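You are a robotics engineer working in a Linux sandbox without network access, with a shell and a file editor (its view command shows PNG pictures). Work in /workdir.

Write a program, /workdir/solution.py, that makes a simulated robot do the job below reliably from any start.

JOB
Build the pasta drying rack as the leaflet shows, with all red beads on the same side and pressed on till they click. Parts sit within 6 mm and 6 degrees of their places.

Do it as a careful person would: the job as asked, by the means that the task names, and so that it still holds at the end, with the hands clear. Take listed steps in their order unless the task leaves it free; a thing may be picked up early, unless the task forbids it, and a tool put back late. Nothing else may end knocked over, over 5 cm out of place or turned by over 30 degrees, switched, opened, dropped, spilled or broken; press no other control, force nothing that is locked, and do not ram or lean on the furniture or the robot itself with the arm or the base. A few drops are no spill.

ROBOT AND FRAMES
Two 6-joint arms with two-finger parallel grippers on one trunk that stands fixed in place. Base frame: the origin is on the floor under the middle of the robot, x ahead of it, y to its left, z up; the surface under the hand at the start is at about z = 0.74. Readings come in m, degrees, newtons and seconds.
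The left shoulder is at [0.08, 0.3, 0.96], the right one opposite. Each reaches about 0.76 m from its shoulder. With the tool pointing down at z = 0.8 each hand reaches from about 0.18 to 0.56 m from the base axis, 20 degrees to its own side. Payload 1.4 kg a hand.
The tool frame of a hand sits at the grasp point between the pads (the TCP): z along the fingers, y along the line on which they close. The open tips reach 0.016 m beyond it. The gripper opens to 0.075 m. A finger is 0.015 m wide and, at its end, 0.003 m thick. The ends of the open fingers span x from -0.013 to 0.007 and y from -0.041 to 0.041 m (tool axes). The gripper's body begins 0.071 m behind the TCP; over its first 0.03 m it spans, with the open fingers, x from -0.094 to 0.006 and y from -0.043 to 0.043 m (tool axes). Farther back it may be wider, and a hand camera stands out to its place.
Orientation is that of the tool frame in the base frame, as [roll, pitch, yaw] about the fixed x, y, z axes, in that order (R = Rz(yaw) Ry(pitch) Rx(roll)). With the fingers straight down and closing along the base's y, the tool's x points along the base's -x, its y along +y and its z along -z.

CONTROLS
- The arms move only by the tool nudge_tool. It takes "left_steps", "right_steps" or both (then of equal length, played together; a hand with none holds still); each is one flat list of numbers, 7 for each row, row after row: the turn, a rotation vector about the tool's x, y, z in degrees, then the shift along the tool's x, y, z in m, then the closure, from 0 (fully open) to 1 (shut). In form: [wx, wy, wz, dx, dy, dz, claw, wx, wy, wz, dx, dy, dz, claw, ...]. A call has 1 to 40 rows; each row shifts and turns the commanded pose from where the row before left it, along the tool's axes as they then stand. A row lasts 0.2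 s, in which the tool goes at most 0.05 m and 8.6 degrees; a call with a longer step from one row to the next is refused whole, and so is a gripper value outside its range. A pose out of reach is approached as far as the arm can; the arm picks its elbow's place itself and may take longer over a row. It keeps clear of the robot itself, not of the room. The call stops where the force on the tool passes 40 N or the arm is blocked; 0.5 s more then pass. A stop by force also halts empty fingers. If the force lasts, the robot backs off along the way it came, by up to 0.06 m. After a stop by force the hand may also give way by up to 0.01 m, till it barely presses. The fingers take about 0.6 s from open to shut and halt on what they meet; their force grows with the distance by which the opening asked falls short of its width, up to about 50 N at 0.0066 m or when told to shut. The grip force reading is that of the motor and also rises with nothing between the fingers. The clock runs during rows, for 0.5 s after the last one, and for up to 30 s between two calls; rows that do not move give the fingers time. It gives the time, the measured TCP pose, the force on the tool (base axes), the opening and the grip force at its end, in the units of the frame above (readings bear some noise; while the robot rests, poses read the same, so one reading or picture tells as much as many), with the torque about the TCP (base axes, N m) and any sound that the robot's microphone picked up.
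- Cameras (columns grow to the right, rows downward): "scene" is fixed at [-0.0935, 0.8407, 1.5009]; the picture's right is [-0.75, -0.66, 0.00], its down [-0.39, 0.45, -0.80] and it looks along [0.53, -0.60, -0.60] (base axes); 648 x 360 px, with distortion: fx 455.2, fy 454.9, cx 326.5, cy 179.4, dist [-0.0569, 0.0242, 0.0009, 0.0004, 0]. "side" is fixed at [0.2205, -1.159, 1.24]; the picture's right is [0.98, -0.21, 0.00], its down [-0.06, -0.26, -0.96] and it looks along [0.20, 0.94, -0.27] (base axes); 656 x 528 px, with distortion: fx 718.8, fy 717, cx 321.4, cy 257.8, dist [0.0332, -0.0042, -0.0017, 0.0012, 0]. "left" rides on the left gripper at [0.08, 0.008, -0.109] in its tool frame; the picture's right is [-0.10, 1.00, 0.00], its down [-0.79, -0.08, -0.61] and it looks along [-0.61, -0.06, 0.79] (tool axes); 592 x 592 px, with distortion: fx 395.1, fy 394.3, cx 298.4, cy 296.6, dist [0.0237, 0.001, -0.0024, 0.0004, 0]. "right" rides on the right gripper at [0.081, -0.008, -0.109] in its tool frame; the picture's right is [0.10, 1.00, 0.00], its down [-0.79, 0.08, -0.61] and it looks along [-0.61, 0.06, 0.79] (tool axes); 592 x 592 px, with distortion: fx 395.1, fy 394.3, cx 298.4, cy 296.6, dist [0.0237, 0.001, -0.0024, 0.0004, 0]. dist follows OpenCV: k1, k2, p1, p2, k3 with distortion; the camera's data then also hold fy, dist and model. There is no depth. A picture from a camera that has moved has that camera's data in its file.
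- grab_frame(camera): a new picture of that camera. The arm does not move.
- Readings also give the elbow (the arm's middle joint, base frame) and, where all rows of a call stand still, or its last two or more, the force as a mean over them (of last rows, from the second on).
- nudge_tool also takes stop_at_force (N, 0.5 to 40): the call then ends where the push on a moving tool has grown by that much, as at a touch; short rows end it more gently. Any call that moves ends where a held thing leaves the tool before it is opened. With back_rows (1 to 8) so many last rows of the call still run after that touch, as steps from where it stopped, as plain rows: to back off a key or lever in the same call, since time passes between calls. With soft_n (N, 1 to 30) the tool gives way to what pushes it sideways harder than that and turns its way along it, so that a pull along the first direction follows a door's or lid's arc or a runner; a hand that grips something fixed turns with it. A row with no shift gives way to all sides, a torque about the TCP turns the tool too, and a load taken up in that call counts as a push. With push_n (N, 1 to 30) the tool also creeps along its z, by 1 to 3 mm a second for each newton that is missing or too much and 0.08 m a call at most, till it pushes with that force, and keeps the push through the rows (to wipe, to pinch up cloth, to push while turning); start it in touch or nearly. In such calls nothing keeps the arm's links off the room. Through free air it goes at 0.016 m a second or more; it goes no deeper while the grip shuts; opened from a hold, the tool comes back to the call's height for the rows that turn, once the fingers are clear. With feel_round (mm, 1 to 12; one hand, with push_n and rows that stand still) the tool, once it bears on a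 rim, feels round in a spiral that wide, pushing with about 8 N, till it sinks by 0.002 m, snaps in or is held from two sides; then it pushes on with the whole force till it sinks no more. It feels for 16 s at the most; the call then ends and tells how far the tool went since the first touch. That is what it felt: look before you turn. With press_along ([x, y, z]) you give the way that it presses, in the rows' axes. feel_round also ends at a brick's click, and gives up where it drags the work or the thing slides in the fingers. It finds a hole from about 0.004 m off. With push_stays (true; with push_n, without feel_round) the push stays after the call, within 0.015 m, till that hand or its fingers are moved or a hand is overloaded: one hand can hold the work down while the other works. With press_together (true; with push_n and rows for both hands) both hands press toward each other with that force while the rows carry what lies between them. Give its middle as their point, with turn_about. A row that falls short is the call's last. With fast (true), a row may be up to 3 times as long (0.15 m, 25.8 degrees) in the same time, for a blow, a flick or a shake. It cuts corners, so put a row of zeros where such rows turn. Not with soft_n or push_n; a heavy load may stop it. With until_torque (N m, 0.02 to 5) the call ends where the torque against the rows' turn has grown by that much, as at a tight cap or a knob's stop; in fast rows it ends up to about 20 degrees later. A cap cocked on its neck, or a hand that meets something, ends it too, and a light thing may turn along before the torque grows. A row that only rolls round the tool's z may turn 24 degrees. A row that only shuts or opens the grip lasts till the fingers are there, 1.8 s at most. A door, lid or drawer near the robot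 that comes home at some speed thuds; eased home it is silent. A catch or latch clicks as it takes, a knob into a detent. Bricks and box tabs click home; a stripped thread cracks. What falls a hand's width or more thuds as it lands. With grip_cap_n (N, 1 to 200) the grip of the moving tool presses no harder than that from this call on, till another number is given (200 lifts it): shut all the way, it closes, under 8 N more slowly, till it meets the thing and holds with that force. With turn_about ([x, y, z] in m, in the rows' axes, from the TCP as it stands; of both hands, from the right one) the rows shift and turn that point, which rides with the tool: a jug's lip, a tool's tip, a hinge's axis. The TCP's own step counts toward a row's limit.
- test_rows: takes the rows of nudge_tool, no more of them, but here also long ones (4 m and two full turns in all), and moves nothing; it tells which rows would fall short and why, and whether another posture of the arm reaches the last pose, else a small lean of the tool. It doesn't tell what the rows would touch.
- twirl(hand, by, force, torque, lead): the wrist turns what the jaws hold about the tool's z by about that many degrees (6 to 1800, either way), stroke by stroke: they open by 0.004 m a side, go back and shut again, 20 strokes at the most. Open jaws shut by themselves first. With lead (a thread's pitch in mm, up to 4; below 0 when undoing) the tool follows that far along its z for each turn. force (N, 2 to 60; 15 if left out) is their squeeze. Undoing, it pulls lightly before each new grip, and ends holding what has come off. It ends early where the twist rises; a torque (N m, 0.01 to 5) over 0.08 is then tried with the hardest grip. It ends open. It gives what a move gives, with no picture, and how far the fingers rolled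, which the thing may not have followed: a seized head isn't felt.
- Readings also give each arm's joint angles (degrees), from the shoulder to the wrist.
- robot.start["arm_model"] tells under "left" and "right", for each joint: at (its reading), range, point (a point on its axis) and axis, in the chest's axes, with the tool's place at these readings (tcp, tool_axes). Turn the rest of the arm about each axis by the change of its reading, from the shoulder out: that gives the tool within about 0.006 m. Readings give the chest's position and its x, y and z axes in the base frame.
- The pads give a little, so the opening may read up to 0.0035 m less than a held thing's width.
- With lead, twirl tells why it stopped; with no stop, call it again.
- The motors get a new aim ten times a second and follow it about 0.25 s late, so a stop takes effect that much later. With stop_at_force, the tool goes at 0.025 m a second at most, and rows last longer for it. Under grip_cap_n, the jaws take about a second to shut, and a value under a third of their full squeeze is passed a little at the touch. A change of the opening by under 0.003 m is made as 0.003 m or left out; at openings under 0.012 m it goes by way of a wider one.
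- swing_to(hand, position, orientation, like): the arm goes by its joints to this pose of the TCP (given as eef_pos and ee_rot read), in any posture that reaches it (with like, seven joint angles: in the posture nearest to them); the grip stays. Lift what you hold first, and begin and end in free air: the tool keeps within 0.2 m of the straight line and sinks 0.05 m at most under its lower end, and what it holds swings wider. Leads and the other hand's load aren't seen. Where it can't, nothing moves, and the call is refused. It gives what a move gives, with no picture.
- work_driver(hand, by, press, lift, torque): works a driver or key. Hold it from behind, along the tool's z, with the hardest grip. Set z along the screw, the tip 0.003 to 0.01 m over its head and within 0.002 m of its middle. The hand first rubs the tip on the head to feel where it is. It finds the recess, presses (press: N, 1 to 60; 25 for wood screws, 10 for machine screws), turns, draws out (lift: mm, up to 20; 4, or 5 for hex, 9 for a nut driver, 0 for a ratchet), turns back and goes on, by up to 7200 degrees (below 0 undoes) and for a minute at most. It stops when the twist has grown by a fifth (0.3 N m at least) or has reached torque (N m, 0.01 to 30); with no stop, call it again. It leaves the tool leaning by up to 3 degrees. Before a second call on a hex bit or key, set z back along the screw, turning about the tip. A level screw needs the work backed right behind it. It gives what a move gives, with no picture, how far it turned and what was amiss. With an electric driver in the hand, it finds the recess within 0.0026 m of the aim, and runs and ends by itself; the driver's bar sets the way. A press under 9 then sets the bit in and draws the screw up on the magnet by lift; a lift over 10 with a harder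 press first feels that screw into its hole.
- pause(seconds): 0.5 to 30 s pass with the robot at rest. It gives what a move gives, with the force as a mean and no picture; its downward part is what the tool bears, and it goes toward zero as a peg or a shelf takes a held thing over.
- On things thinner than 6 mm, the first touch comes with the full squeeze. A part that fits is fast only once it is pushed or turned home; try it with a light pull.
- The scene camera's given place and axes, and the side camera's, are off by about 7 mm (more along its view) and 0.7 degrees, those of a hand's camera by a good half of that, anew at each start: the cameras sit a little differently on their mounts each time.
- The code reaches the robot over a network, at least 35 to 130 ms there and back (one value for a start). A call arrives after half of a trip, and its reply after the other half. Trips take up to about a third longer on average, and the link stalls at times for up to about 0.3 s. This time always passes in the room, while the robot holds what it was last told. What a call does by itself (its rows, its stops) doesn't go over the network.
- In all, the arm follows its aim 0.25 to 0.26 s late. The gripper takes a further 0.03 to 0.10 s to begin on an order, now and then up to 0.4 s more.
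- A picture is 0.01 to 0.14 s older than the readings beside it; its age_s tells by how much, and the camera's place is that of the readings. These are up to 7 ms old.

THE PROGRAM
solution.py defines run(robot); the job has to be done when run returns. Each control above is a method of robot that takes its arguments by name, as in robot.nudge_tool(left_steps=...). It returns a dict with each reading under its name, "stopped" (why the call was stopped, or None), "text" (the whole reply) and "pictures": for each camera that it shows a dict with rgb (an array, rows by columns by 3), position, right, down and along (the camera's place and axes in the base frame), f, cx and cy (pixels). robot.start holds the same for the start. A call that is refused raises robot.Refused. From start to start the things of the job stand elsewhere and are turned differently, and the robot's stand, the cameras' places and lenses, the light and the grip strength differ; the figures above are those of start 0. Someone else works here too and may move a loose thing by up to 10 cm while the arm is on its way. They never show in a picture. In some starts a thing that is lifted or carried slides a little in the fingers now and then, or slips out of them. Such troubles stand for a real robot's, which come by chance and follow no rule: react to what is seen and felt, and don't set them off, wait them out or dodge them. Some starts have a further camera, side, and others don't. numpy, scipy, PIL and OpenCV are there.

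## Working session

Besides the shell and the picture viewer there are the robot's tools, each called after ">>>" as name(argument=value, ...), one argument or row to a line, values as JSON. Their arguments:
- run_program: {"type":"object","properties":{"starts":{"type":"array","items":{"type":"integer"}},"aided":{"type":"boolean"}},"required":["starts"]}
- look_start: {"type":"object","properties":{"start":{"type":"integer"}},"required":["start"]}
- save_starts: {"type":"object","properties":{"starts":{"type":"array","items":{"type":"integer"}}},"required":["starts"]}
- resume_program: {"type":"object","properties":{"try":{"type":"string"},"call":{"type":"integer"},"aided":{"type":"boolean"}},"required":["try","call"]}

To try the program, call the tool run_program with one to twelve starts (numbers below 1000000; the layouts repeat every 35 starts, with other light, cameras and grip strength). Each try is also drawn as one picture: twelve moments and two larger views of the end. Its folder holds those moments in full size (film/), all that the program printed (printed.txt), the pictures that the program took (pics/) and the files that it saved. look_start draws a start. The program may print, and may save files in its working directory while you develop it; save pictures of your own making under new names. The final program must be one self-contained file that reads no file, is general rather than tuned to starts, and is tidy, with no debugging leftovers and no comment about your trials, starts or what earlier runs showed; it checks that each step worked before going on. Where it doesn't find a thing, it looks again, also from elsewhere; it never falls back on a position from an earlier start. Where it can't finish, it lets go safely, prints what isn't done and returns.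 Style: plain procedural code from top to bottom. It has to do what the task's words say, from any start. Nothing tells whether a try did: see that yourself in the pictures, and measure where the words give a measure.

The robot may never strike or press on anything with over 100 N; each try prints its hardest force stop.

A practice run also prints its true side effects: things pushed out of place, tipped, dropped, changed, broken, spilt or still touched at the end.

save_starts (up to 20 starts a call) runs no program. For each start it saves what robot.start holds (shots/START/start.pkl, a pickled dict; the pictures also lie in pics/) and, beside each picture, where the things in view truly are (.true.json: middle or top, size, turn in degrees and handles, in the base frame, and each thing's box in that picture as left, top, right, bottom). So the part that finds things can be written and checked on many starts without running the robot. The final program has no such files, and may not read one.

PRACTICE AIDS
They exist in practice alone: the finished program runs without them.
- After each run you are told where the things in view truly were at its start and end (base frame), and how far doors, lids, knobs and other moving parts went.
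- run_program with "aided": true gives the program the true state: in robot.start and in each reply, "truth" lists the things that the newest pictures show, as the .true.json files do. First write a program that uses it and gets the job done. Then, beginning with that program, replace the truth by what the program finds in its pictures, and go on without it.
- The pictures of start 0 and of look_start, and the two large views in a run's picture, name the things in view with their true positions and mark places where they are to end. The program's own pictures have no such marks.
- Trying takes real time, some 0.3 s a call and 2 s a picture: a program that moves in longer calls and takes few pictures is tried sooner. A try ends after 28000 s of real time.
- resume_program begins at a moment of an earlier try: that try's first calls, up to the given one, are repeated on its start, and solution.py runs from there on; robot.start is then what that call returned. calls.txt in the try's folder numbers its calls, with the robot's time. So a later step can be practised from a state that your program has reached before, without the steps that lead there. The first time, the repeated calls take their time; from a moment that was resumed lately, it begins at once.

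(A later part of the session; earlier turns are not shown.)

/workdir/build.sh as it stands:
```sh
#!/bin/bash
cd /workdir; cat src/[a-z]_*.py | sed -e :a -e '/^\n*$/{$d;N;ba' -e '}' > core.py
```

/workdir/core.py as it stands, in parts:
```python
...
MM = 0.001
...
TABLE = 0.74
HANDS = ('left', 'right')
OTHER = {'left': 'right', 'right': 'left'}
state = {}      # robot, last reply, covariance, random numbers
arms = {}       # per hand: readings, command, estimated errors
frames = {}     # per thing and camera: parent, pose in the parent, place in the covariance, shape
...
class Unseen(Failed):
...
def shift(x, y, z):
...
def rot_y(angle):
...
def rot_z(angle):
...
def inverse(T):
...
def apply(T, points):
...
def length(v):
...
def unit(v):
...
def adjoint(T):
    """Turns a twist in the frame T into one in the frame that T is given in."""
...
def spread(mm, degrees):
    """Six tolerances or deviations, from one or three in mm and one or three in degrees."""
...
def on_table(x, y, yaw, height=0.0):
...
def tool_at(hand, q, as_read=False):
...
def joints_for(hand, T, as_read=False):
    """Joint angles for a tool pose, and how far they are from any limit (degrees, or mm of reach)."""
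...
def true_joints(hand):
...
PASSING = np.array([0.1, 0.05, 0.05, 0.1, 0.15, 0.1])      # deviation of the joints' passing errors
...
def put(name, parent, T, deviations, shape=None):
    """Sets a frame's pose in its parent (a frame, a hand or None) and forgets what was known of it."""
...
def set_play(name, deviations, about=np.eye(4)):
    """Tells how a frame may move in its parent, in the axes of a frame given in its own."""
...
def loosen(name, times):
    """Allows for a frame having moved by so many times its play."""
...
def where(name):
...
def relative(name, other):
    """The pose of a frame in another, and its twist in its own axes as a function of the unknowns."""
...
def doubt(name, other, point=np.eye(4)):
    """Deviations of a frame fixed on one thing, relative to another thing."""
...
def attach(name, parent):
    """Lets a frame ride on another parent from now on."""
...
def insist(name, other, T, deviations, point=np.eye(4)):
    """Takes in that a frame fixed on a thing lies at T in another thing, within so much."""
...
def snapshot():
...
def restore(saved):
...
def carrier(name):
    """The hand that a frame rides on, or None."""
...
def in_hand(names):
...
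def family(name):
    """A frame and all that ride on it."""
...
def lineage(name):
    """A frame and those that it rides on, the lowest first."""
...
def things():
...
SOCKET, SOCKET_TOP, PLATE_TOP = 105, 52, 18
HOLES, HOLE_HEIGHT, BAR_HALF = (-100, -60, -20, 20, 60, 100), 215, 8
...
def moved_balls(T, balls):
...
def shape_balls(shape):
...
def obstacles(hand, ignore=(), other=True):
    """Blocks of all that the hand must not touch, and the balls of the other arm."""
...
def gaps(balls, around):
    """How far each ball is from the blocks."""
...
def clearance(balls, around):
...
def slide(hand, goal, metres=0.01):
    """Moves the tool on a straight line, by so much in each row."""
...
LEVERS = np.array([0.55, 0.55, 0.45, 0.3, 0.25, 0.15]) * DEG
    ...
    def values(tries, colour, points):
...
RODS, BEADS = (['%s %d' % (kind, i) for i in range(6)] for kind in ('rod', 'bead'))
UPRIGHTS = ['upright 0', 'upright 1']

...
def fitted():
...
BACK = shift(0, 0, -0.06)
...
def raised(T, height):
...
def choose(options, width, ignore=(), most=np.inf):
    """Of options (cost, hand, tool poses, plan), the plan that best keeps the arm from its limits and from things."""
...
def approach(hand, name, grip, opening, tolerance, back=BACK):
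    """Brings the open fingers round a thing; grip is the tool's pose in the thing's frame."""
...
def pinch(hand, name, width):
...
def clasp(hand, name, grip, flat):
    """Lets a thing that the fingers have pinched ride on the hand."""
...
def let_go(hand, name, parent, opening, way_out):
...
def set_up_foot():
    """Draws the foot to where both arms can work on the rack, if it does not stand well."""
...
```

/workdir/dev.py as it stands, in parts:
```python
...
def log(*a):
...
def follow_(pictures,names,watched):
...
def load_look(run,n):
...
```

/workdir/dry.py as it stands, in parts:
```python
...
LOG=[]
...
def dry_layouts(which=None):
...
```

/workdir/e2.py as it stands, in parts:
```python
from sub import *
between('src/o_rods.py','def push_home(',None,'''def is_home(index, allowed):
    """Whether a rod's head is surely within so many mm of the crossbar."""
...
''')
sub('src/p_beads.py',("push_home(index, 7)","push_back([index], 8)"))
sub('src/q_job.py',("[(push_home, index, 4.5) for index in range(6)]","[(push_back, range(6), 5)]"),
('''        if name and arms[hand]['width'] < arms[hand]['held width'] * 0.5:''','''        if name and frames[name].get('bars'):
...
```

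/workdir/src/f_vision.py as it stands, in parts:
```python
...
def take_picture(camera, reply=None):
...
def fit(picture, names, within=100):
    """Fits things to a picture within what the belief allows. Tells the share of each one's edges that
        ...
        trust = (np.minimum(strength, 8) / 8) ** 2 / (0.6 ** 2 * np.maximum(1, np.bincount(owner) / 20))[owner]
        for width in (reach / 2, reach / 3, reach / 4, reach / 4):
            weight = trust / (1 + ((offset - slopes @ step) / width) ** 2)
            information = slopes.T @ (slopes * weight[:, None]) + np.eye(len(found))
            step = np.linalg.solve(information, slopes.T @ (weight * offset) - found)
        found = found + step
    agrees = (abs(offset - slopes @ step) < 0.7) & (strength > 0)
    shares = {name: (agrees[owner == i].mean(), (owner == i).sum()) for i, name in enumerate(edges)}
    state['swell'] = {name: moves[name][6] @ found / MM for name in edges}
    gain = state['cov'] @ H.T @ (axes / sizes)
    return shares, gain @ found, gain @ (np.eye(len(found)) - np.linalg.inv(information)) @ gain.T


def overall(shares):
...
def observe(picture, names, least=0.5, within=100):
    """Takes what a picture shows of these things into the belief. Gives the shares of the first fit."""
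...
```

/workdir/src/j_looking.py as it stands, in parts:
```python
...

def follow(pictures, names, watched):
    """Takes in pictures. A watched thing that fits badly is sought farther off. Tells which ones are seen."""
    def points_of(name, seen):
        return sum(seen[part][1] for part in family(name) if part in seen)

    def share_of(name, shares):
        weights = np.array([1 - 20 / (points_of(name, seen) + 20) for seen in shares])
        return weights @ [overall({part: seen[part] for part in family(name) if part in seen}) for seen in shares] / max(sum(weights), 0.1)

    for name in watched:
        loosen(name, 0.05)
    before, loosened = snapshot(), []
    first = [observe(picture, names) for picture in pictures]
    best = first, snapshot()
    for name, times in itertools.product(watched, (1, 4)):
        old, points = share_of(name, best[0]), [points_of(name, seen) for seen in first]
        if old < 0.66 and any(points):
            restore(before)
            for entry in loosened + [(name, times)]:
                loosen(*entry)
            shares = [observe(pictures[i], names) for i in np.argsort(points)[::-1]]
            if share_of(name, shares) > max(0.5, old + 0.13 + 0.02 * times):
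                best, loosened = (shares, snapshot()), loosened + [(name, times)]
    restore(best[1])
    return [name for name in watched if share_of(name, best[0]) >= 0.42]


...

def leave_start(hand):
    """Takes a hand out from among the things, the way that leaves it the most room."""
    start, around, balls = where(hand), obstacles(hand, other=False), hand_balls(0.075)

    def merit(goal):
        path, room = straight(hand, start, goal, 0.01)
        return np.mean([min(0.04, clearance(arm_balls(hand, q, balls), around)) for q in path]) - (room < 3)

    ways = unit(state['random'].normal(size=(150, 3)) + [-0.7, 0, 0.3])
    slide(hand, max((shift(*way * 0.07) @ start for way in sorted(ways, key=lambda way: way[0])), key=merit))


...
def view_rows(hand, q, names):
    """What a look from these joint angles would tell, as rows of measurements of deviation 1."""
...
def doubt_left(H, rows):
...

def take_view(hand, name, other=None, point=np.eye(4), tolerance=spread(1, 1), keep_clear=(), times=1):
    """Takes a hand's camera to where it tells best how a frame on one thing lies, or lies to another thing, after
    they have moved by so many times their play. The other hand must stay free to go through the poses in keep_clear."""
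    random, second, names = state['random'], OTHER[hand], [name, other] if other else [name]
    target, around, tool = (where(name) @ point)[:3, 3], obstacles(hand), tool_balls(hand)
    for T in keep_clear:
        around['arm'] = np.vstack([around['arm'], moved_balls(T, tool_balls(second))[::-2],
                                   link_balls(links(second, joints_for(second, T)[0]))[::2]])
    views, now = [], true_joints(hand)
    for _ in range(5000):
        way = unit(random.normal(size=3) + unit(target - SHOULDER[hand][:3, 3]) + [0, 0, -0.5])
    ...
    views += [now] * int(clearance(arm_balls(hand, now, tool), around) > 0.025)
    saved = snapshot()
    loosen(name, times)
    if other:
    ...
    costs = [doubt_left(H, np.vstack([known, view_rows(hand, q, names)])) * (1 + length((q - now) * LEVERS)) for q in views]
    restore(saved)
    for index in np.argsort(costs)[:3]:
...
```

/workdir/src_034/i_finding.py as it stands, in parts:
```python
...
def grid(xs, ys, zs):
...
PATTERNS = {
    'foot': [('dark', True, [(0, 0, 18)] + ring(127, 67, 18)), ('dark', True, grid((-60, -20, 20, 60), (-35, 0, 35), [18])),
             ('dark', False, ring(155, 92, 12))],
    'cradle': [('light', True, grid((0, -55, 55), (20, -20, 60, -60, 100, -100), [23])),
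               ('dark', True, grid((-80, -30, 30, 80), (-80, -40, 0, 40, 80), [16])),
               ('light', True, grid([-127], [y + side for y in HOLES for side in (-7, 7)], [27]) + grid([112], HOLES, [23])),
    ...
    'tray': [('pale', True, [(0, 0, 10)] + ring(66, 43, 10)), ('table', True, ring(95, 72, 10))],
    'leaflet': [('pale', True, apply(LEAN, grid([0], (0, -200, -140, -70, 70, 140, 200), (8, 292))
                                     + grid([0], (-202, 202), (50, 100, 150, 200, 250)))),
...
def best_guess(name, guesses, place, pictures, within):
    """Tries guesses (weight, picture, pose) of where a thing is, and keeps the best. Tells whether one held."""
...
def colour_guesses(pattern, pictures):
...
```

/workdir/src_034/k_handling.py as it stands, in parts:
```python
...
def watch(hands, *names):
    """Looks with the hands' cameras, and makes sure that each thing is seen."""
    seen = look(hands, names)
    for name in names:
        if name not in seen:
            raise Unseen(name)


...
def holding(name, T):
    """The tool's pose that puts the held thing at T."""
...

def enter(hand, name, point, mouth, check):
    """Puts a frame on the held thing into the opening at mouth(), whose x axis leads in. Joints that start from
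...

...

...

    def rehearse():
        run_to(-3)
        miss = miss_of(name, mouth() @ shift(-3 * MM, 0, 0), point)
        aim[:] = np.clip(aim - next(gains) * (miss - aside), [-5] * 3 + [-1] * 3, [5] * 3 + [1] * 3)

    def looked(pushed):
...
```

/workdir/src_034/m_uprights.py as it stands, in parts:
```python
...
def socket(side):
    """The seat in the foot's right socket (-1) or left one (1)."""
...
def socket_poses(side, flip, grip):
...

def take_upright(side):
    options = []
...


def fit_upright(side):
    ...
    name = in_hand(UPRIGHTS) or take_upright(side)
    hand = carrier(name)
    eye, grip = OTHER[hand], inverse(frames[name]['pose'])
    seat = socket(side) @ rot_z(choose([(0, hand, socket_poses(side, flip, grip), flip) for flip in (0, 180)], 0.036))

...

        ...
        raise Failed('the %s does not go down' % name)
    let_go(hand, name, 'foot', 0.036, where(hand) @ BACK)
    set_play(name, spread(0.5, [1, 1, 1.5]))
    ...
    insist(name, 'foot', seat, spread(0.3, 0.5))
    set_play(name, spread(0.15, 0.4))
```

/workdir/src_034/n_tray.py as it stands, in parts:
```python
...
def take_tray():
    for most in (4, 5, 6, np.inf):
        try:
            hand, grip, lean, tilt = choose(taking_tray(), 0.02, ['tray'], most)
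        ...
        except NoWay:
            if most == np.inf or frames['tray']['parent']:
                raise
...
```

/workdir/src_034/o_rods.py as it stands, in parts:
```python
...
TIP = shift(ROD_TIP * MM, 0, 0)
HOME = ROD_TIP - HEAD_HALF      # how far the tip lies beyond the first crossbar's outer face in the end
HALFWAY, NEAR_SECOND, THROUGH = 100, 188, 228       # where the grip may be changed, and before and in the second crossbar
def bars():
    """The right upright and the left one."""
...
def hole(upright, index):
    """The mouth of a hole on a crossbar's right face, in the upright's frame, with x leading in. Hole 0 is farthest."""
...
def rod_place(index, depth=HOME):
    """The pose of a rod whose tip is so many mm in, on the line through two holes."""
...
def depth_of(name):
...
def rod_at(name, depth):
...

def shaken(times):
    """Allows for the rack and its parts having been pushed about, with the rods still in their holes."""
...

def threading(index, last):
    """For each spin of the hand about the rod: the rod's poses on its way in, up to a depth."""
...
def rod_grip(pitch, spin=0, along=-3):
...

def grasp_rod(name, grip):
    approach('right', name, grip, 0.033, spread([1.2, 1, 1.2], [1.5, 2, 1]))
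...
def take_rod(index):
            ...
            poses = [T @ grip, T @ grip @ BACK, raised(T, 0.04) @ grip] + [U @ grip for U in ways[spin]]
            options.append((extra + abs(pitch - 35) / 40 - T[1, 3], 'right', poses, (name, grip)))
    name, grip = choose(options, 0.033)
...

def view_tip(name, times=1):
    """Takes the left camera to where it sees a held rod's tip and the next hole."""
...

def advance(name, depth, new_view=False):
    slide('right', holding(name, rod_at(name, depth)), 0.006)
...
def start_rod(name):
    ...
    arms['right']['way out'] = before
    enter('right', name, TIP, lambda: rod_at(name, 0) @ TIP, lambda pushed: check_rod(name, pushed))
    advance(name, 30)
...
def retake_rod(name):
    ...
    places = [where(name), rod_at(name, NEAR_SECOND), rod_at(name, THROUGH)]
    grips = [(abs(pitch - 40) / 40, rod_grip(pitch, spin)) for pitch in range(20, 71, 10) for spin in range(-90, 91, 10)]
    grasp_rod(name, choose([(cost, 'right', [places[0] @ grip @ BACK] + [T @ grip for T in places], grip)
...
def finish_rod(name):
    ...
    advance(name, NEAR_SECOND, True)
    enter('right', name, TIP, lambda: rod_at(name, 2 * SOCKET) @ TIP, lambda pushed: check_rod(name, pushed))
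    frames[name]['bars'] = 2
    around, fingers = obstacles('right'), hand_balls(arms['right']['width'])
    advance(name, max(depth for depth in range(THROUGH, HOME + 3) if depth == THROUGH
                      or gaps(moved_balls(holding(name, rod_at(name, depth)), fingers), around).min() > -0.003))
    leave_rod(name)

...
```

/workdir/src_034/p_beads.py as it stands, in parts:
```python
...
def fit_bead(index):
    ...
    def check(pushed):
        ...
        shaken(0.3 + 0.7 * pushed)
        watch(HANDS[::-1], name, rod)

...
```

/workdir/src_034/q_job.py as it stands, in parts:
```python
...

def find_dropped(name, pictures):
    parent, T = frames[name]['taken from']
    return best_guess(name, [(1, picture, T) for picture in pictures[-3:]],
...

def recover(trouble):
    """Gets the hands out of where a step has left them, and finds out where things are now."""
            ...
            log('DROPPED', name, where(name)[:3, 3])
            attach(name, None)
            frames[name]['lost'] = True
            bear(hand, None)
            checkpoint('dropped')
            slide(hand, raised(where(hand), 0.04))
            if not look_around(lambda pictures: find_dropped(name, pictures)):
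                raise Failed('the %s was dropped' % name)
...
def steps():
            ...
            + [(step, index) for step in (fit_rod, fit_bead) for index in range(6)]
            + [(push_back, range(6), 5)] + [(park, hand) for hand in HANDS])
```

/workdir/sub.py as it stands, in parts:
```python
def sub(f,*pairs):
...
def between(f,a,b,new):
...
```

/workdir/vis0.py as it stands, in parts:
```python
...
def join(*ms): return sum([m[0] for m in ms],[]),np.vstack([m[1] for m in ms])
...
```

```bash
cd /workdir && cat dev.py; cat t4.py; cat dry.py | head -80
```

```text
"""Development harness: logs, checkpoints."""
import os,sys,time,pickle,traceback,shutil
os.environ['OMP_NUM_THREADS']='1'
from devtools import *
cv2.setNumThreads(1)
class Wrap:
    def __init__(s,robot,n): s.r=robot;s.n=n;s.start=robot.start;s.Refused=robot.Refused;s.truth=robot.start.get('truth');s.rows=[]
    def __getattr__(s,k):
        f=getattr(s.r,k)
        def call(**a):
            s.n+=1;r=f(**a)
            if r.get('truth'): s.truth=r['truth']
            s.rows.append((s.n,k,{x:y for x,y in r.items() if x not in('pictures','truth','arm_model')},{h:arms[h]['command'].copy() for h in HANDS}))
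            t=[l for l in r['text'].split('\n') if not l.startswith(('time','left_','right_','chest','left joints','right joints')) and l.strip() and k!='grab_frame']
            if t: log('   >>',' | '.join(t)[:300])
            return r
        return call
OUT=None
def log(*a):
    if OUT: print(state['robot'].n if 'robot' in state else '',*a,file=OUT,flush=True)
    else: print(*a)
core.log=log
def belief():
    return snapshot(),{k:v for k,v in state.items() if k not in('robot','reply','cov')}
def checkpoint(tag=''):
    n=state['robot'].n;pickle.dump(belief(),open('ck_%d.pkl'%n,'wb'));log('CK',tag,'t=%.0f'%state['reply']['time'],'cpu=%.0f'%time.process_time())
core.checkpoint=checkpoint
def load_belief(f):
    b,st=pickle.load(open(f,'rb'));state.update(st);restore(b)
_take=core.take_picture;_follow=core.follow
def take(camera,reply=None):
    p=_take(camera,reply)
    if OUT:
        os.makedirs('looks',exist_ok=True);n=state['robot'].n
        pickle.dump((belief(),camera,cv2.imencode('.png',p['rgb'])[1],state['robot'].truth),open('looks/%d.pkl'%n,'wb'))
    return p
core.take_picture=take
def follow_(pictures,names,watched):
    b={n:frames[n]['pose'] for n in watched}
    seen=_follow(pictures,names,watched)
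    if watched and OUT:
        S=[]
        for picture in pictures:
            sh=fit(picture,[m for m in names if lineage(m)[0] in watched],1)[0];S.append({n:(overall(x),sum(c for _,c in x.values())) for n in watched for x in [{m:sh[m] for m in family(n) if m in sh}]})
        log('  look',''.join(p['camera'][0] for p in pictures),' '.join('%s:%s d%.1f/%.1f'%(n.replace(' ',''),','.join('%.2f/%d'%sh[n] for sh in S),length((inverse(b[n])@frames[n]['pose'])[:3,3])/MM,length(twist_of(inverse(b[n])@frames[n]['pose'])[3:])/DEG) for n in watched))
    return seen
core.follow=follow_
def load_look(run,n):
    (b,st),camera,png,truth=pickle.load(open('/workdir/runs/%s/looks/%d.pkl'%(run,n),'rb'));state.update(st);restore(b)
    p=_take(camera,{'pictures':{camera:{'rgb':cv2.imdecode(png,1)}}});p['truth']=truth;return p
def sync():
    for h in HANDS:
        T=arms[h]['command'];take_readings(state['robot'].swing_to(hand=h,position=T[:3,3].tolist(),orientation=Rotation.from_matrix(T[:3,:3]).as_euler('xyz',degrees=True).tolist()))
def harness(robot,job,resume=None,do_sync=False):
    global OUT
    OUT=open('out.txt','w');n=int(resume.split('_')[-1][:-4]) if resume else 0
    w=Wrap(robot,n)
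    if resume: load_belief('/workdir/runs/'+resume);state.update(robot=w,reply=robot.start);log('replay dq',*[(read_joints(robot.start,h)-arms[h]['q']).round(2) for h in HANDS]);(sync() if do_sync else take_readings(robot.start))
    else: begin(w)
    try: job()
    except Failed as e: log('FAILED',e,[f.name for f in traceback.extract_tb(e.__traceback__)][2:])
    except Exception: log(traceback.format_exc())
    checkpoint('end');pickle.dump(w.rows,open('rows.pkl','wb'))
def truth_now(camera='scene'):
    return state['robot'].grab_frame(camera=camera).get('truth')
def whole(first=0,last=99):
    for i,s in enumerate(core.steps()):
        if first<=i<=last:
            log('STEP',i,s[0].__name__,*s[1:]);core.attempt(*s);checkpoint('step %d'%i)
from top import *
def why(options,width,ignore=()):
    res=[];around={h:obstacles(h,ignore,False) for h in HANDS};F=hand_balls(width)
    for cost,hand,poses,plan in list(options):
        f=[joints_for(hand,T) for T in poses];r=min(x[1] for x in f)
        if r>2:
            g=[gaps(arm_balls(hand,q,F),around[hand]) for q,_ in f];j=int(np.argmin([x.min() for x in g]))
            res.append((g[j].min(),j,int(g[j].argmin())-len(g[j]),r,f[j][0].round(0),poses[j][:3,3],poses[j][:3,2]))
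    res.sort(key=lambda e:-e[0]);print(' options',len(res))
    for e in res[:N]: print('  gap %.3f at %d ball %d room %.0f'%e[:4],*e[4:])
    if STOP: raise SystemExit
STOP=True
_ch=core.choose
def ch(options,width,ignore=(),most=np.inf):
    options=list(options)
    try: return _ch(options,width,ignore,most)
    except NoWay: (most==np.inf and why(options,width,ignore));raise
core.choose=ch
N=3
if __name__=='__main__':
    for s in dry_layouts([int(x) for x in sys.argv[2:]]):
        try: dry_job(s,sys.argv[1])
        except SystemExit: print(s,'stopped');pickle.dump(belief(),open('tmp/stop%d.pkl'%s,'wb'))
"""Runs the steps without a robot, to test the planning."""
from dev import *
def at(hand,q): arms[hand]['q']=q-joint_errors(hand,q-joint_errors(hand,q))
core.glide=lambda hand,path:at(hand,path[-1])
def settle_(hand,goal,tol,point=np.eye(4),tries=0): at(hand,joints_for(hand,goal@inverse(point))[0]);return True
core.settle=settle_
def fingers(hand,w): arms[hand]['width']=w;arms[hand]['closure']=1-w/.075
core.set_fingers=fingers
core.pinch=lambda hand,name,w:fingers(hand,w)
core.look=lambda camera,names:list(things())
core.checkpoint=lambda *a:None
LOG=[]
core.log=lambda *a:LOG.append(a)
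_travel=core.travel
def travel_(hand,*a):
    if not held(hand): arms[hand]['width']=(1-arms[hand]['closure'])*.075
    _travel(hand,*a)
core.travel=travel_
core.press_on=lambda rod:True
_miss=core.miss_of
def miss_(name,T,point=np.eye(4)):
    m=_miss(name,T,point)
    if frames[name].get('bars')==2 and frames[name]['parent'] in UPRIGHTS: frames[name]['pose']=inverse(where(frames[name]['parent']))@rod_place(frames[name]['hole']);return m*0
    return m
core.miss_of=miss_
core.doubt=lambda *a:np.zeros(6)
_lg=core.let_go
def lg(hand,name,parent,*a):
    _lg(hand,name,parent,*a)
    if 'upright' in name: frames[name]['pose'][2,3]=.018
core.let_go=lg
VIEWS=[False]
_tv=core.take_view
def tv(hand,*a,**k):
    if VIEWS[0]: return _tv(hand,*a,**k)
    if len(a)>1: at(hand,PARK[hand])
core.take_view=tv
def dry_layouts(which=None):
    for s in layouts():
        if which and s not in which: continue
        F=where('foot')[:3,3];a=-40 if s==30 else 0
        put('stand',None,on_table(F[0],F[1],a)@shift(.2 if abs(heading(where('foot'))%180-90)<30 else .22,0,0),spread(1,1));put('leaflet','stand',LEAN,spread(1,1),LEAFLET)
        for h in HANDS: arms[h]['q']=PARK[h].copy();arms[h]['width']=0;arms[h]['closure']=1
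        state['cov']*=.05;state['reply']={'left_ft_force':0,'right_ft_force':0}
        yield s
def dry_job(s,only=None):
    out=[];t=time.time()
    steps=[('F',core.set_up_foot,()),('U',core.fit_upright,(-1,)),('U',core.fit_upright,(1,)),('T',core.place_tray,())]+[('R',core.fit_rod,(i,)) for i in range(6)]+[('B',core.fit_bead,(i,)) for i in range(6)]
    for tag,f,a in steps:
        if only and tag not in only: continue
        LOG.clear()
        try: f(*a);err=''
        except Failed as e:
            err='!'+[x.name for x in traceback.extract_tb(e.__traceback__)][-2][:9]+':'+str(e)[:9]
            if tag in 'FU': out.append(tag+err);break
            for h in HANDS:
                if held(h): frames[held(h)]['lost']=True;frames[[n for n in frames if frames[n]['parent']==h and frames[n]['shape']][0]]['parent']=None
                at(h,PARK[h]);arms[h]['way out']=None
            if tag=='R':
                n=rod_in(a[0]) or max((n for n in RODS if 'hole' not in frames[n]),key=lambda n:where(n)[1,3]);frames[n]['bars']=2;put(n,bars()[1],inverse(where(bars()[1]))@rod_place(a[0]),spread(1,1));frames[n]['hole']=a[0]
            if tag=='B':
                n=max((n for n in BEADS if frames[n]['parent'] not in RODS),key=lambda n:where(n)[1,3]);r=rod_in(a[0]);put(n,r,inverse(where(r))@bead_place(r),spread(1,1))
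        c=[x[1] for x in LOG if x[0]=='choose']
        if tag=='F': out.append('(%.2f %.2f %d)'%(*where('foot')[:2,3],heading(where('foot'))%180))
        out.append(tag+('/'.join('%.1f'%x for x in c) +str([x[1] for x in LOG if x[0]=='tilt']) if tag=='T' else '%.0f'%max(c) if c else '-')+'h'*any(x[0]=='spin' and x[2]==100 for x in LOG)+err)
    print(s,' '.join(out),'%.0fs'%(time.time()-t),flush=True)
if __name__=='__main__':
    which=[int(x) for x in sys.argv[2:]]
    for s in dry_layouts(which): dry_job(s,sys.argv[1])
```

```bash
cd /workdir && cat sub.py && cat > tmp/e1.py <<'EOF'
import sys; sys.path.insert(0,'/workdir')
from sub import *
sub('src/f_vision.py',"""    state['swell'] = {name: moves[name][6] @ found / MM for name in edges}
""","")
between('src/j_looking.py','def follow(','def leave_start(','''def points_of(name, shares):
    return sum(shares[part][1] for part in family(name) if part in shares)


def share_of(name, fits):
    """The share of the edges of a thing, and of all on it, that the fits to some pictures have found."""
    weights = np.array([1 - 20 / (points_of(name, shares) + 20) for shares in fits])
    found = [overall({part: shares[part] for part in family(name) if part in shares}) for shares in fits]
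    return weights @ found / max(sum(weights), 0.1)


def follow(pictures, names, watched, witnesses):
    """Takes in pictures. A watched thing that fits badly is sought farther off, and is believed to be there
    unless the pictures that witnesses() gives speak against it. Tells which things are not seen."""
    def witnessed(name, belief):
        restore(belief)
        return share_of(name, [fit(picture, names)[0] for picture in witnesses()])

    for name in watched:
        loosen(name, 0.05)
    tie_rods()
    before, loosened = snapshot(), []
    first = [observe(picture, names) for picture in pictures]
    fits, belief = first, snapshot()
    watched = [name for name in watched if sum(points_of(name, shares) for shares in first) >= 20]
    for name, times in itertools.product(watched, (1, 4)):
        if share_of(name, fits) < 0.66:
            restore(before)
            for entry in loosened + [(name, times)]:
                loosen(*entry)
            tie_rods()
            trial = [observe(pictures[i], names) for i in np.argsort([-points_of(name, shares) for shares in first])]
            if share_of(name, trial) > max(0.5, share_of(name, fits) + 0.13 + 0.02 * times):
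                moved = snapshot()
                log('  wide', name, times, *np.round([share_of(name, fits), share_of(name, trial), witnessed(name, belief), witnessed(name, moved)], 2))
                if witnessed(name, moved) > witnessed(name, belief) - 0.1:
                    fits, belief, loosened = trial, moved, loosened + [(name, times)]
    restore(belief)
    return [name for name in watched if share_of(name, fits) < 0.42]


def look(cameras, names, widely=True):
    """Takes pictures of these things, with what they stand on and what stands there too. Tells which are not seen."""
    pictures, others = list(map(take_picture, cameras)), []

    def witnesses():
        others[:] = others or [take_picture(camera) for camera in state['lenses'] if camera not in cameras]
        return others

    watched = list(dict.fromkeys(part for name in names for part in lineage(name)))
    unseen = follow(pictures, [name for name in fitted() if lineage(name)[0] in watched],
                    [name for name in watched if name != 'tray' and widely], witnesses)
    if 'tray' in watched:
        unseen += follow(list(map(hues, pictures)), ['tray'], ['tray'], lambda: map(hues, witnesses()))
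    return unseen


''')
sub('src/k_handling.py',"""    seen = look(hands, names)
    for name in names:
        if name not in seen:
""","""    unseen = look(hands, names)
    for name in names:
        if name in unseen:
""")
sub('src/j_looking.py','''keep_clear=(), times=1):
    """Takes a hand's camera to where it tells best how a frame on one thing lies, or lies to another thing, after
    they have moved by so many times their play. The other hand must stay free to go through the poses in keep_clear."""''',
'''keep_clear=(), anew=False):
    """Takes a hand's camera to where it tells best how a frame on one thing lies, or lies to another thing: after they
    have moved, or anew, to add to the last look. The other hand must stay free to go through the poses in keep_clear."""''')
between('src/j_looking.py','    saved = snapshot()\n    loosen(name, times)','    restore(saved)','''    saved, times = snapshot(), 0.1 if anew else 1
    loosen(name, times)
    if other:
        loosen(frames[other]['parent'] or other, times)
    for arm in arms.values():
        passing = np.arange(6, 12) + arm['place'].start
        state['cov'][passing, passing] += (PASSING * times) ** 2
    H = adjoint(inverse(point)) @ relative(name, other)[1] / tolerance[:, None]
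    known = view_rows(second, true_joints(second), [] if anew else names) / 2
    sights = np.array([unit(target - (tool_at(hand, q) @ frames[hand + ' camera']['pose'])[:3, 3]) for q in views + [now]])
    costs = [doubt_left(H, np.vstack([known, view_rows(hand, q, names)])) * (1 + length((q - now) * LEVERS))
             * (4 if anew and sight @ sights[-1] > 0.9 else 1) for q, sight in zip(views, sights)]
''')
sub('src/k_handling.py','def enter(hand, name, point, mouth, check):','def enter(hand, name, point, mouth, check, look_anew=None):')
sub('src/k_handling.py',"""            rehearse()
        for _ in range(3):
""","""            rehearse()
        if look_anew and attempt in (2, 4):
            look_anew(name)
        for _ in range(3):
""")
sub('src/m_uprights.py','set_play(name, spread(0.15, 0.4))','set_play(name, spread(0.15, [0.5, 0.8, 0.5]))')
between('src/o_rods.py','def shaken(','def threading(','''def tie_rods():
    """Takes in that rods lie in the holes that they have gone through, however the crossbars have swayed."""
    for name in things():
        passed, place = frames[name].get('bars'), frames[name]['place']
        if passed == 2 and not carrier(name):
            state['cov'][place, place] += np.diag(spread([0, 10, 10], [0, 3, 3]) ** 2)
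        for upright in bars()[:passed] if passed else ():
            middle = hole(upright, frames[name]['hole']) @ shift(BAR_HALF * MM, 0, -0.3 * MM)
            along = (inverse(where(name)) @ where(upright) @ middle)[0, 3]
            insist(name, upright, middle, spread([1e3, 0.5, 0.5], 1e4), shift(along, 0, 0))


def shaken(times):
    """Allows for the rack and its parts having been pushed about."""
    loosen('foot', times * 0.4)
    for name in UPRIGHTS + [rod for rod in RODS if frames[rod]['parent'] == 'foot']:
        loosen(name, times)


def lay_rod(name, depth, unsure):
    """Takes in that a rod lies in its two holes, at a depth that is so many mm unsure."""
    put(name, 'foot', inverse(where('foot')) @ rod_place(frames[name]['hole'], depth), spread([unsure, 0, 0], 0))
    set_play(name, spread([1.5, 0, 0], 0))
    tie_rods()


''')
sub('src/o_rods.py','''def grasp_rod(''','''def pitch_cost(pitch):
    """A steep hand has room, but from too far behind its camera sees the rod's head in place of its shaft."""
    return abs(pitch - 30) / 40 + max(0, pitch - 35) / 8


def grasp_rod(''')
sub('src/o_rods.py','extra + abs(pitch - 35) / 40 - T[1, 3]','extra + pitch_cost(pitch) - T[1, 3]')
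sub('src/o_rods.py','[(abs(pitch - 40) / 40, rod_grip(pitch, spin)) for pitch in range(20, 71, 10)','[(pitch_cost(pitch), rod_grip(pitch, spin)) for pitch in range(20, 71, 5)')
between('src/o_rods.py','def view_tip(','def advance(','''def next_bar(name):
    return bars()[min(frames[name]['bars'], 1)]


def view_tip(name, anew=False):
    """Takes the left camera to where it sees a held rod's tip and the next hole."""
    ahead = [holding(name, rod_at(name, depth)) for depth in np.linspace(depth_of(name) - 25, HOME, 5)]
    arms['left']['closure'] = 1.0
    take_view('left', name, next_bar(name), TIP, spread([1.5, 0.5, 0.5], 1), ahead, anew)


def look_at_tip_anew(name):
    view_tip(name, True)
    look(['left'], [name, next_bar(name)], False)


def check_rod(name, pushed):
    """Looks at a held rod and the next hole. Before a push, it looks from more sides till the tip's place is sure."""
    rubbed = max(pushed, 0.25 * frames[name]['bars'])
    loosen(name, 0.4 * rubbed)
    shaken(rubbed)
    watch(HANDS[::-1], name, next_bar(name))
    for _ in range(0 if pushed else 2):
        log('  doubt', (doubt(name, next_bar(name), TIP)[1:3] / MM).round(1))
        if length(doubt(name, next_bar(name), TIP)[1:3]) > 0.75 * MM:
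            look_at_tip_anew(name)


def enter_hole(name, depth):
    enter('right', name, TIP, lambda: rod_at(name, depth) @ TIP, lambda pushed: check_rod(name, pushed), look_at_tip_anew)


''')
sub('src/o_rods.py',"    enter('right', name, TIP, lambda: rod_at(name, 0) @ TIP, lambda pushed: check_rod(name, pushed))","    enter_hole(name, 0)")
sub('src/o_rods.py',"    enter('right', name, TIP, lambda: rod_at(name, 2 * SOCKET) @ TIP, lambda pushed: check_rod(name, pushed))","    enter_hole(name, 2 * SOCKET)")
sub('src/p_beads.py',"watch(HANDS[::-1], name, rod)","watch(HANDS[::-1], name, rod, *UPRIGHTS)")
sub('src/q_job.py',"            + [(push_back, range(6), 5)] + [(park, hand) for hand in HANDS])","            + [(park, hand) for hand in HANDS])")
sub('dev.py','def follow_(pictures,names,watched):','def follow_(pictures,names,watched,witnesses):')
sub('dev.py','_follow(pictures,names,watched)','_follow(pictures,names,watched,witnesses)')
sub('dry.py','core.look=lambda camera,names:list(things())','core.look=lambda *a:[]')
sub('dry.py',"frames[name]['parent'] in UPRIGHTS: frames","frames[name]['parent']=='foot': frames")
sub('dry.py',"put(n,bars()[1],inverse(where(bars()[1]))@rod_place(a[0]),spread(1,1))","put(n,'foot',inverse(where('foot'))@rod_place(a[0]),spread(1,1))")
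EOF
python tmp/e1.py && ./build.sh && cat top.py | head -40 && (timeout 550 python t4.py FUTRB 0 1 2 3 4 5 6 7 8 10 11 12 13 14 15 16 > tmp/d1.txt 2>&1 & timeout 550 python t4.py FUTRB 17 19 20 21 22 23 24 25 26 27 28 29 30 31 32 33 > tmp/d2.txt 2>&1; wait; cat tmp/d1.txt tmp/d2.txt | cut -c1-200)
```

```text
def sub(f,*pairs):
    f='/workdir/'+f;s=open(f).read()
    for a,b in pairs:
        assert a in s,(f,a)
        s=s.replace(a,b)
    open(f,'w').write(s)
def between(f,a,b,new):
    f='/workdir/'+f;s=open(f).read();i=s.index(a);j=s.index(b,i+1) if b else len(s);open(f,'w').write(s[:i]+new+s[j:])Traceback (most recent call last):
  File "/workdir/tmp/e1.py", line 3, in <module>
    sub('src/f_vision.py',"""    state['swell'] = {name: moves[name][6] @ found / MM for name in edges}
    ~~~^^^^^^^^^^^^^^^^^^^^^^^^^^^^^^^^^^^^^^^^^^^^^^^^^^^^^^^^^^^^^^^^^^^^^^^^^^^^^^^^^^^^^^^^^^^^^^^^
    ""","")
    ^^^^^^^
  File "/workdir/sub.py", line 3, in sub
    for a,b in pairs:
        ^^^
ValueError: too many values to unpack (expected 2)
```

```bash
cd /workdir && cat > sub.py <<'EOF'
def sub(f,*pairs):
    if isinstance(pairs[0],str): pairs=[pairs]
    f='/workdir/'+f;s=open(f).read()
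    for a,b in pairs:
        assert a in s,(f,a)
        s=s.replace(a,b)
    open(f,'w').write(s)
def between(f,a,b,new):
    f='/workdir/'+f;s=open(f).read();i=s.index(a);j=s.index(b,i+1) if b else len(s);open(f,'w').write(s[:i]+new+s[j:])
EOF
python tmp/e1.py && ./build.sh && (timeout 550 python t4.py FUTRB 0 1 2 3 4 5 6 7 8 10 11 12 13 14 15 16 > tmp/d1.txt 2>&1 & timeout 550 python t4.py FUTRB 17 19 20 21 22 23 24 25 26 27 28 29 30 31 32 33 > tmp/d2.txt 2>&1; wait; cat tmp/d1.txt tmp/d2.txt | cut -c1-200)
```

```text
0 (0.60 0.07 84) F2 U0 U0 T1.9/0.5[0, 0] R3h R3h R2 R2 R2 R2 B4 B3 B3 B3 B3 B3 66s
1 (0.60 0.01 78) F1 U1 U0 T1.5/0.9[0, 8] R3 R2 R2 R2 R2 R2 B4 B4 B4 B3 B3 B3 53s
2 (0.59 0.09 86) F1 U0 U0 T1.0/0.2[0, 0] R3 R3 R2 R2 R2 R2 B3 B3 B3 B3 B3 B3 56s
3 (0.59 0.03 80) F1 U0 U0 T1.3/0.7[0, 8] R3 R2 R2 R2 R2 R2 B4 B4 B3 B3 B3 B3 51s
4 (0.55 0.09 87) F1 U0 U0 T0.7/0.1[0, 0] R3 R2 R2 R2 R2 R2 B3 B3 B3 B3 B2 B2 60s
5 (0.60 0.10 87) F2 U0 U0 T2.8/0.3[8, 0] R3 R3 R2 R2 R2 R2 B4 B4 B3 B3 B3 B3 61s
6 (0.57 0.05 83) F1 U0 U0 T0.8/0.2[0, 0] R3 R2 R2!advance:a place i R2 R3 R2 B3 B3 B3 B3 B2 B2 61s
7 (0.60 0.10 87) F4 U0 U0 T0.9/0.3[0, 0] R3 R3 R3 R2 R2 R2 B3 B3 B3 B3 B3 B3 55s
8 (0.66 0.03 92) F1 U2 U0 T2.7/2.2[0, 24] R4h R3h R3 R3 R3 R2 B4 B4 B4 B4 B3 B3 67s
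17 (0.57 -0.06 71) F1 U1 U0 T2.0/1.4[0, 16] R2 R2 R2 R2 R2 R1 B4 B4 B3 B3 B3 B3 45s
19 (0.58 0.04 81) F5 U0 U0 T4.0/2.5/1.2/0.5[0, 0] R3 R2 R2 R2 R2 R2 B3 B3 B3 B3 B3 B3 53s
20 (0.59 0.06 88) F- U1 U0 T1.2/0.5[0, 0] R3 R3 R2 R2 R2 R2 B3 B3 B4 B3 B3 B3 55s
21 (0.57 0.01 85) F1 U1 U0 T1.3/0.7[0, 0] R3 R3 R2 R2 R2 R2 B3 B3 B3 B3 B2 B2 57s
22 (0.59 -0.00 77) F1 U1 U0 T1.4/0.8[0, 8] R3 R2 R2 R2 R2 R2 B4 B3 B3 B3 B3 B3 49s
23 (0.60 0.10 87) F5 U0 U0 T1.6/0.3[8, 0] R3 R3 R3 R2 R2 R2 B4 B4 B3 B3 B3 B3 56s
24 (0.60 0.07 90) F2 U1 U0 T1.4/0.8[0, 8] R3 R3 R3 R2 R2 R2 B3 B3 B3 B3 B3 B3 53s
25 (0.56 0.04 82) F1 U0 U0 T0.7/0.2[0, 0] R3h R3h R3 R2 R2 R1 B3 B3 B3 B3 B3 B2 59s
26 (0.58 0.05 82) F1 U0 U0 T1.1/0.3[0, 0] R3 R2 R2 R2 R2 R2 B3 B3 B3 B3 B3 B3 45s
27 (0.63 0.06 83) F6 U1 U0 T1.8/1.2[0, 8] R3 R3 R3 R2 R2 R2 B5 B4 B4 B3 B3 B3 57s
```

```bash
cd /workdir && ls runs | tail -22 | tr '\n' ' '; grep -n -A14 DROPPED runs/034_start63/out.txt | cut -c1-160 | head -30; ls runs/034_start63/looks | sort -n | tail -22 | tr '\n' ' '; cat v2.py
```

```text
033_start0 033_start10 033_start26 033_start3 033_start44 033_start7 034_start0 034_start10 034_start3 034_start43 034_start44 034_start48 034_start49 034_start54 034_start57 034_start63 034_start66 034_start7 035_start49 036_start49 037_start49 038_start49 98:162 DROPPED tray [0.39 0.45 0.87]
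99-162 CK dropped t=360 cpu=69
100-167 guess tray 0.55 [0.39 0.45 0.87]
101-173 guess tray 0.55 [0.39 0.45 0.87]
102-179 guess tray 0.55 [0.39 0.45 0.87]
103-185 guess tray 0.55 [0.39 0.45 0.87]
104-191 guess tray 0.55 [0.39 0.45 0.87]
105-197 guess tray 0.55 [0.39 0.45 0.87]
106-203 guess tray 0.55 [0.39 0.45 0.87]
107-203 FAILED the tray was dropped ['attempt', 'recover']
108-203 CK end t=468 cpu=71
164.pkl 165.pkl 166.pkl 167.pkl 169.pkl 171.pkl 173.pkl 175.pkl 177.pkl 179.pkl 181.pkl 183.pkl 185.pkl 187.pkl 189.pkl 191.pkl 193.pkl 195.pkl 197.pkl 199.pkl 201.pkl 203.pkl # v2.py RUN:n ... : overlays from several runs
import sys
from dev import *
ims=[]
for a in sys.argv[1:]:
    run,n=a.split(':');p=load_look(run.replace('.','_start'),int(n))
    im=overlay(p,s=2,gain=1.3);im=im[::-1,::-1].copy() if p['camera'][0] in 'lr' else im
    im=cv2.resize(im[:800],None,fx=.55,fy=.55,interpolation=cv2.INTER_AREA) if 0 else cv2.resize(im,None,fx=.55,fy=.55,interpolation=cv2.INTER_AREA)
    cv2.putText(im,a+p['camera'][0],(3,18),0,.6,(255,255,255),2);ims.append(im)
c=2 if len(ims)<5 else 3
while len(ims)%c: ims.append(ims[0]*0)
cv2.imwrite('tmp/m.png',np.vstack([np.hstack(ims[i:i+c]) for i in range(0,len(ims),c)]))
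```

```bash
cd /workdir && cat > tmp/e2.py <<'EOF'
import sys; sys.path.insert(0,'/workdir')
from sub import *
sub('src/i_finding.py',"""    'leaflet': [('pale', True, apply(""","""    'upright': [('dark', True, grid(range(190, 0, -30), [0], [12])), ('dark', True, grid([215], range(-110, 111, 44), [12])),
                ('dark', False, grid((20, 70, 120, 170), (-35, 35), [8]) + grid((180, 250), (-100, -60, 60, 100), [8]))],
    'leaflet': [('pale', True, apply(""")
between('src/m_uprights.py','def take_upright(','    hand = carrier(name)','''def upright_grips():
    """Grips with their widths and costs: on the crossbar from above, and from either face for an upright that lies flat."""
    for turn, along, pitch in itertools.product((90, -90), np.arange(0, 0.1, 0.015), range(10, 91, 10)):
        yield shift(0, 0, 0.217) @ rot_z(turn) @ shift(-along, 0, 0) @ rot_y(180 - pitch), 0.016, along * 25
    for face, turn, pitch in itertools.product((90, -90), range(0, 360, 90), range(-30, 61, 10)):
        for y, z in ((-40, 215), (40, 215)) if turn % 180 else ((0, 130), (0, 165)):
            tips = shift(0, y * MM, z * MM) @ rot_y(face) @ rot_z(turn) @ shift(0, 0, (0.08 * abs(pitch) - 3.5) * MM)
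            yield tips @ rot_y(180 - pitch) @ shift(0, 0, -0.015), 0.0296, 8


def take_upright(side):
    """Takes the upright that was meant for this socket before, or else a new one."""
    options, names = [], [name for name in UPRIGHTS if frames[name].get('socket') == side]
    for name, hand, (grip, width, cost), flip in itertools.product(names or [name for name in UPRIGHTS if 'socket' not in frames[name]],
                                                                   HANDS, upright_grips(), (0, 180)):
        poses = [where(name) @ grip, where(name) @ grip @ BACK, raised(where(name), 0.05) @ grip]
        options.append((cost, hand, poses + socket_poses(side, flip, grip), (name, hand, grip, width)))
    name, hand, grip, width = choose(options, 0.036 if where(name)[2, 2] > 0.9 else 0.05)
    approach(hand, name, grip, width + 0.02, spread([2, 0.8, 2], [1, 3, 1]))
    pinch(hand, name, width)
    clasp(hand, name, grip, True)
    frames[name]['socket'] = side
    slide(hand, holding(name, where(name) @ shift(0, 0, 0.05) if where(name)[2, 2] > 0.9 else raised(where(name), 0.05)))
    watch([hand], name)
    return name


def fit_upright(side):
    """Stands an upright in a socket."""
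    name = in_hand(UPRIGHTS) or take_upright(side)
''')
sub('src/m_uprights.py',("""    eye, grip = OTHER[hand], inverse(frames[name]['pose'])
""","""    eye, grip, opening = OTHER[hand], inverse(frames[name]['pose']), arms[hand]['width'] + 0.02
"""),("for flip in (0, 180)], 0.036))","for flip in (0, 180)], opening))"),("let_go(hand, name, 'foot', 0.036,","let_go(hand, name, 'foot', opening,"))
sub('src/n_tray.py',("""    for most in (4, 5, 6, np.inf):
""","""    flat = frames['tray']['parent'] is None and where('tray')[2, 3] < TABLE + 0.004
    for most in (4, 5, 6, np.inf) if flat else [np.inf]:
"""),("if most == np.inf or frames['tray']['parent']:","if most == np.inf:"))
sub('src/o_rods.py',"""    advance(name, max(depth for depth in range(THROUGH, HOME + 3) if depth == THROUGH
                      or gaps(moved_balls(holding(name, rod_at(name, depth)), fingers), around).min() > -0.003))
""","""    ends = {depth: holding(name, rod_at(name, depth)) for depth in range(THROUGH, HOME + 3)}
    advance(name, max([THROUGH - 5] + [depth for depth, T in ends.items()
                                       if joints_for('right', T)[1] > 1 and gaps(moved_balls(T, fingers), around).min() > -0.003]))
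""")
between('src/q_job.py','def find_dropped(','def recover(','''def find_dropped(name, near, pictures):
    """Looks for a dropped thing at the poses that it last had, and then wherever it may lie or lean."""
    def place(T):
        put(name, None, T, spread(12, 8))
        set_play(name, spread(1.5, 1))

    kind = name.split()[0]
    guesses = [(1, picture, T) for T in near for picture in pictures[-3:]]
    if kind in PATTERNS:
        lying = shift(0, 0, 0.008) @ rot_y(90) if kind == 'upright' else np.eye(4)
        guesses = [(weight, picture, T @ lying) for weight, picture, T in colour_guesses(PATTERNS[kind], pictures)] + guesses
    return best_guess(name, guesses, place, pictures, 100)


''')
sub('src/q_job.py',("""            attach(name, None)
            frames[name]['lost'] = True
""","""            near = where(name), where(frames[name]['taken from'][0]) @ frames[name]['taken from'][1]
            attach(name, None)
            frames[name]['lost'] = True
"""),("find_dropped(name, pictures))","find_dropped(name, near, pictures))"))
EOF
python tmp/e2.py && ./build.sh && cat > t13.py <<'EOF'
# offline test of find_dropped on saved lookout pictures: t13.py RUN name n1 n2 ...
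from dev import *
run,name=sys.argv[1].replace('.','_start'),sys.argv[2].replace('_',' ')
ns=[int(x) for x in sys.argv[3:]]
P=[load_look(run,n) for n in ns]
tr=[t for p in P for t in (p['truth'] or []) if name.split()[0] in str(t.get('name'))]
print(tr[-1] if tr else None)
near=where(name),where(frames[name]['taken from'][0])@frames[name]['taken from'][1]
s=snapshot()
for k in range(4,len(P)+1,2):
    restore(s);t=time.time();ok=find_dropped(name,near,P[:k]);T=where(name)
    print(k,[p['camera'][0] for p in P[:k]],ok,T[:3,3].round(4),Rotation.from_matrix(T[:3,:3]).as_euler('xyz',degrees=True).round(1),(doubt(name,None)/spread(1,1)).round(1),round(time.time()-t,1))
EOF
python t13.py 034.63 tray 164 165 166 167 169 171 173 175 177 179 181 183 2>&1 | cut -c1-400
```

```text
{'name': 'flour tray', 'centre': [0.412, 0.405, 0.756], 'size': [0.156, 0.11, 0.018], 'yaw': -154.0, 'tilt': 8, 'foot_top_z': [0.74, 0.773]}
guess tray 0.88 [0.41 0.41 0.75]
4 ['s', 's', 'r', 'l'] True [0.41 0.41 0.75] [   8.2    0.1 -154.2] [1.7 1.6 0.9 0.3 0.4 0.3] 1.0
guess tray 0.9 [0.41 0.41 0.75]
6 ['s', 's', 'r', 'l', 'l', 'l'] True [0.41 0.41 0.75] [-8.2 -0.2 25.8] [1.7 1.5 0.9 0.3 0.2 0.3] 0.9
guess tray 0.9 [0.41 0.41 0.75]
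8 ['s', 's', 'r', 'l', 'l', 'l', 's', 'r'] True [0.41 0.41 0.75] [-8.2 -0.1 25.8] [1.7 1.5 0.8 0.3 0.2 0.3] 1.0
guess tray 0.91 [0.41 0.41 0.75]
10 ['s', 's', 'r', 'l', 'l', 'l', 's', 'r', 'r', 's'] True [0.41 0.41 0.75] [   8.3    0.2 -154.2] [1.7 1.5 0.8 0.3 0.2 0.3] 1.2
guess tray 0.9 [0.41 0.41 0.75]
12 ['s', 's', 'r', 'l', 'l', 'l', 's', 'r', 'r', 's', 'l', 'l'] True [0.41 0.41 0.75] [   8.1    0.2 -154.2] [1.6 1.4 0.8 0.3 0.2 0.2] 1.6
```

```bash
cd /workdir && cat > t14.py <<'EOF'
from top import *
rng=np.random.default_rng(int(sys.argv[1]))
for s in dry_layouts([int(x) for x in sys.argv[2:]]):
    core.set_up_foot();base=snapshot();out=[]
    H=where('holder')[:3,3];F=where('foot')[:3,3]
    for k in range(8):
        restore(base);side=(-1,1)[k%2];n='upright 0'
        if side==1:
            put('upright 1','foot',socket(-1),spread(1,1));frames['upright 1']['socket']=-1
        S=(where('foot')@socket(side))[:3,3]
        for _ in range(500):
            p=H+(S-H)*rng.random()+rng.normal(size=3)*.03
            put(n,None,on_table(p[0],p[1],rng.uniform(0,360))@shift(0,0,.008)@rot_y(90),spread(1,1))
            if clearance(moved_balls(where(n),shape_balls(UPRIGHT)),{k:(v[1:] if k!='arm' else None) for k,v in obstacles('left',[n],False).items()})>0: break
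        else: continue
        frames[n]['socket']=side;LOG.clear();J=(where(n)@shift(0,0,.2))[:2,3];hd=math.degrees(math.atan2(where(n)[1,2],where(n)[0,2]))
        try: core.fit_upright(side);r='ok%.0f'%[x[1] for x in LOG if x[0]=='choose'][0]
        except Failed as e: r='!'+[x.name for x in traceback.extract_tb(e.__traceback__)][2][:6]+':'+str(e)[:9]
        out.append('%+d(%.2f %.2f %d)%s'%(side,*J,hd,r))
    print(s,'holder',H[:2].round(2),' '.join(out),flush=True)
EOF
(timeout 550 python t14.py 1 0 2 4 6 > tmp/d1.txt 2>&1 & timeout 550 python t14.py 2 1 3 5 7 > tmp/d2.txt 2>&1; wait; cat tmp/d1.txt tmp/d2.txt | cut -c1-400)
```

```text
0 holder [0.57 0.34] -1(0.76 0.20 -13)!take_u:no arm ca +1(0.77 0.39 49)!take_u:no arm ca -1(0.37 0.30 168)ok9 +1(0.68 0.41 77)ok9 -1(0.81 0.43 30)!take_u:no arm ca +1(0.77 0.46 8)!take_u:no arm ca -1(0.78 0.25 0)!take_u:no arm ca +1(0.72 0.39 60)ok9
2 holder [0.55 0.34] -1(0.36 0.36 142)ok9 +1(0.36 0.51 126)!take_u:no arm ca -1(0.36 0.29 170)ok9 +1(0.29 0.29 -177)ok9 -1(0.65 0.42 82)!take_u:no arm ca +1(0.38 0.38 133)ok10 -1(0.37 0.31 161)ok9 +1(0.73 0.26 -1)!take_u:no arm ca
4 holder [0.48 0.36] -1(0.31 0.30 170)ok9 +1(0.64 0.45 68)!take_u:no arm ca -1(0.63 0.27 1)!take_u:no arm ca +1(0.68 0.42 47)!take_u:no arm ca -1(0.26 0.31 165)ok9 +1(0.33 0.32 157)ok9 -1(0.66 0.24 -10)!take_u:no arm ca +1(0.70 0.44 43)!take_u:no arm ca
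6 holder [0.55 0.3 ] -1(0.29 0.32 174)ok9 +1(0.31 0.32 142)ok9 -1(0.32 0.26 144)ok9 +1(0.67 0.41 74)ok9 -1(0.74 0.36 53)!take_u:no arm ca +1(0.79 0.38 44)!take_u:no arm ca -1(0.35 0.33 138)ok9 +1(0.71 0.47 69)!take_u:no arm ca
1 holder [0.51 0.27] -1(0.35 0.22 157)ok9 +1(0.27 0.18 -178)ok9 -1(0.32 0.17 -175)ok9 +1(0.65 0.38 78)!take_u:no arm ca -1(0.38 0.25 136)ok9 +1(0.71 0.34 59)!take_u:no arm ca -1(0.75 0.32 34)!take_u:no arm ca +1(0.76 0.33 36)!take_u:no arm ca
3 holder [0.58 0.3 ] -1(0.34 0.39 179)ok9 +1(0.78 0.38 50)!take_u:no arm ca -1(0.74 0.42 71)!take_u:no arm ca +1(0.76 0.34 53)!take_u:no arm ca -1(0.33 0.38 151)ok9 +1(0.75 0.34 56)!take_u:no arm ca -1(0.45 0.35 123)ok10 +1(0.73 0.33 52)!take_u:no arm ca
5 holder [0.53 0.36] -1(0.71 0.25 -4)!take_u:no arm ca +1(0.46 0.26 -178)ok9 -1(0.37 0.35 137)ok9 -1(0.72 0.25 -5)!take_u:no arm ca +1(0.71 0.26 1)!take_u:no arm ca
7 holder [0.58 0.36] -1(0.77 0.39 44)!take_u:no arm ca +1(0.38 0.36 149)!take_u:no arm ca -1(0.77 0.40 46)!take_u:no arm ca +1(0.46 0.24 -169)ok9 -1(0.79 0.37 34)!take_u:no arm ca +1(0.80 0.37 38)!take_u:no arm ca -1(0.75 -0.09 -6)!take_u:no arm ca +1(0.80 0.38 26)!take_u:no arm ca
```

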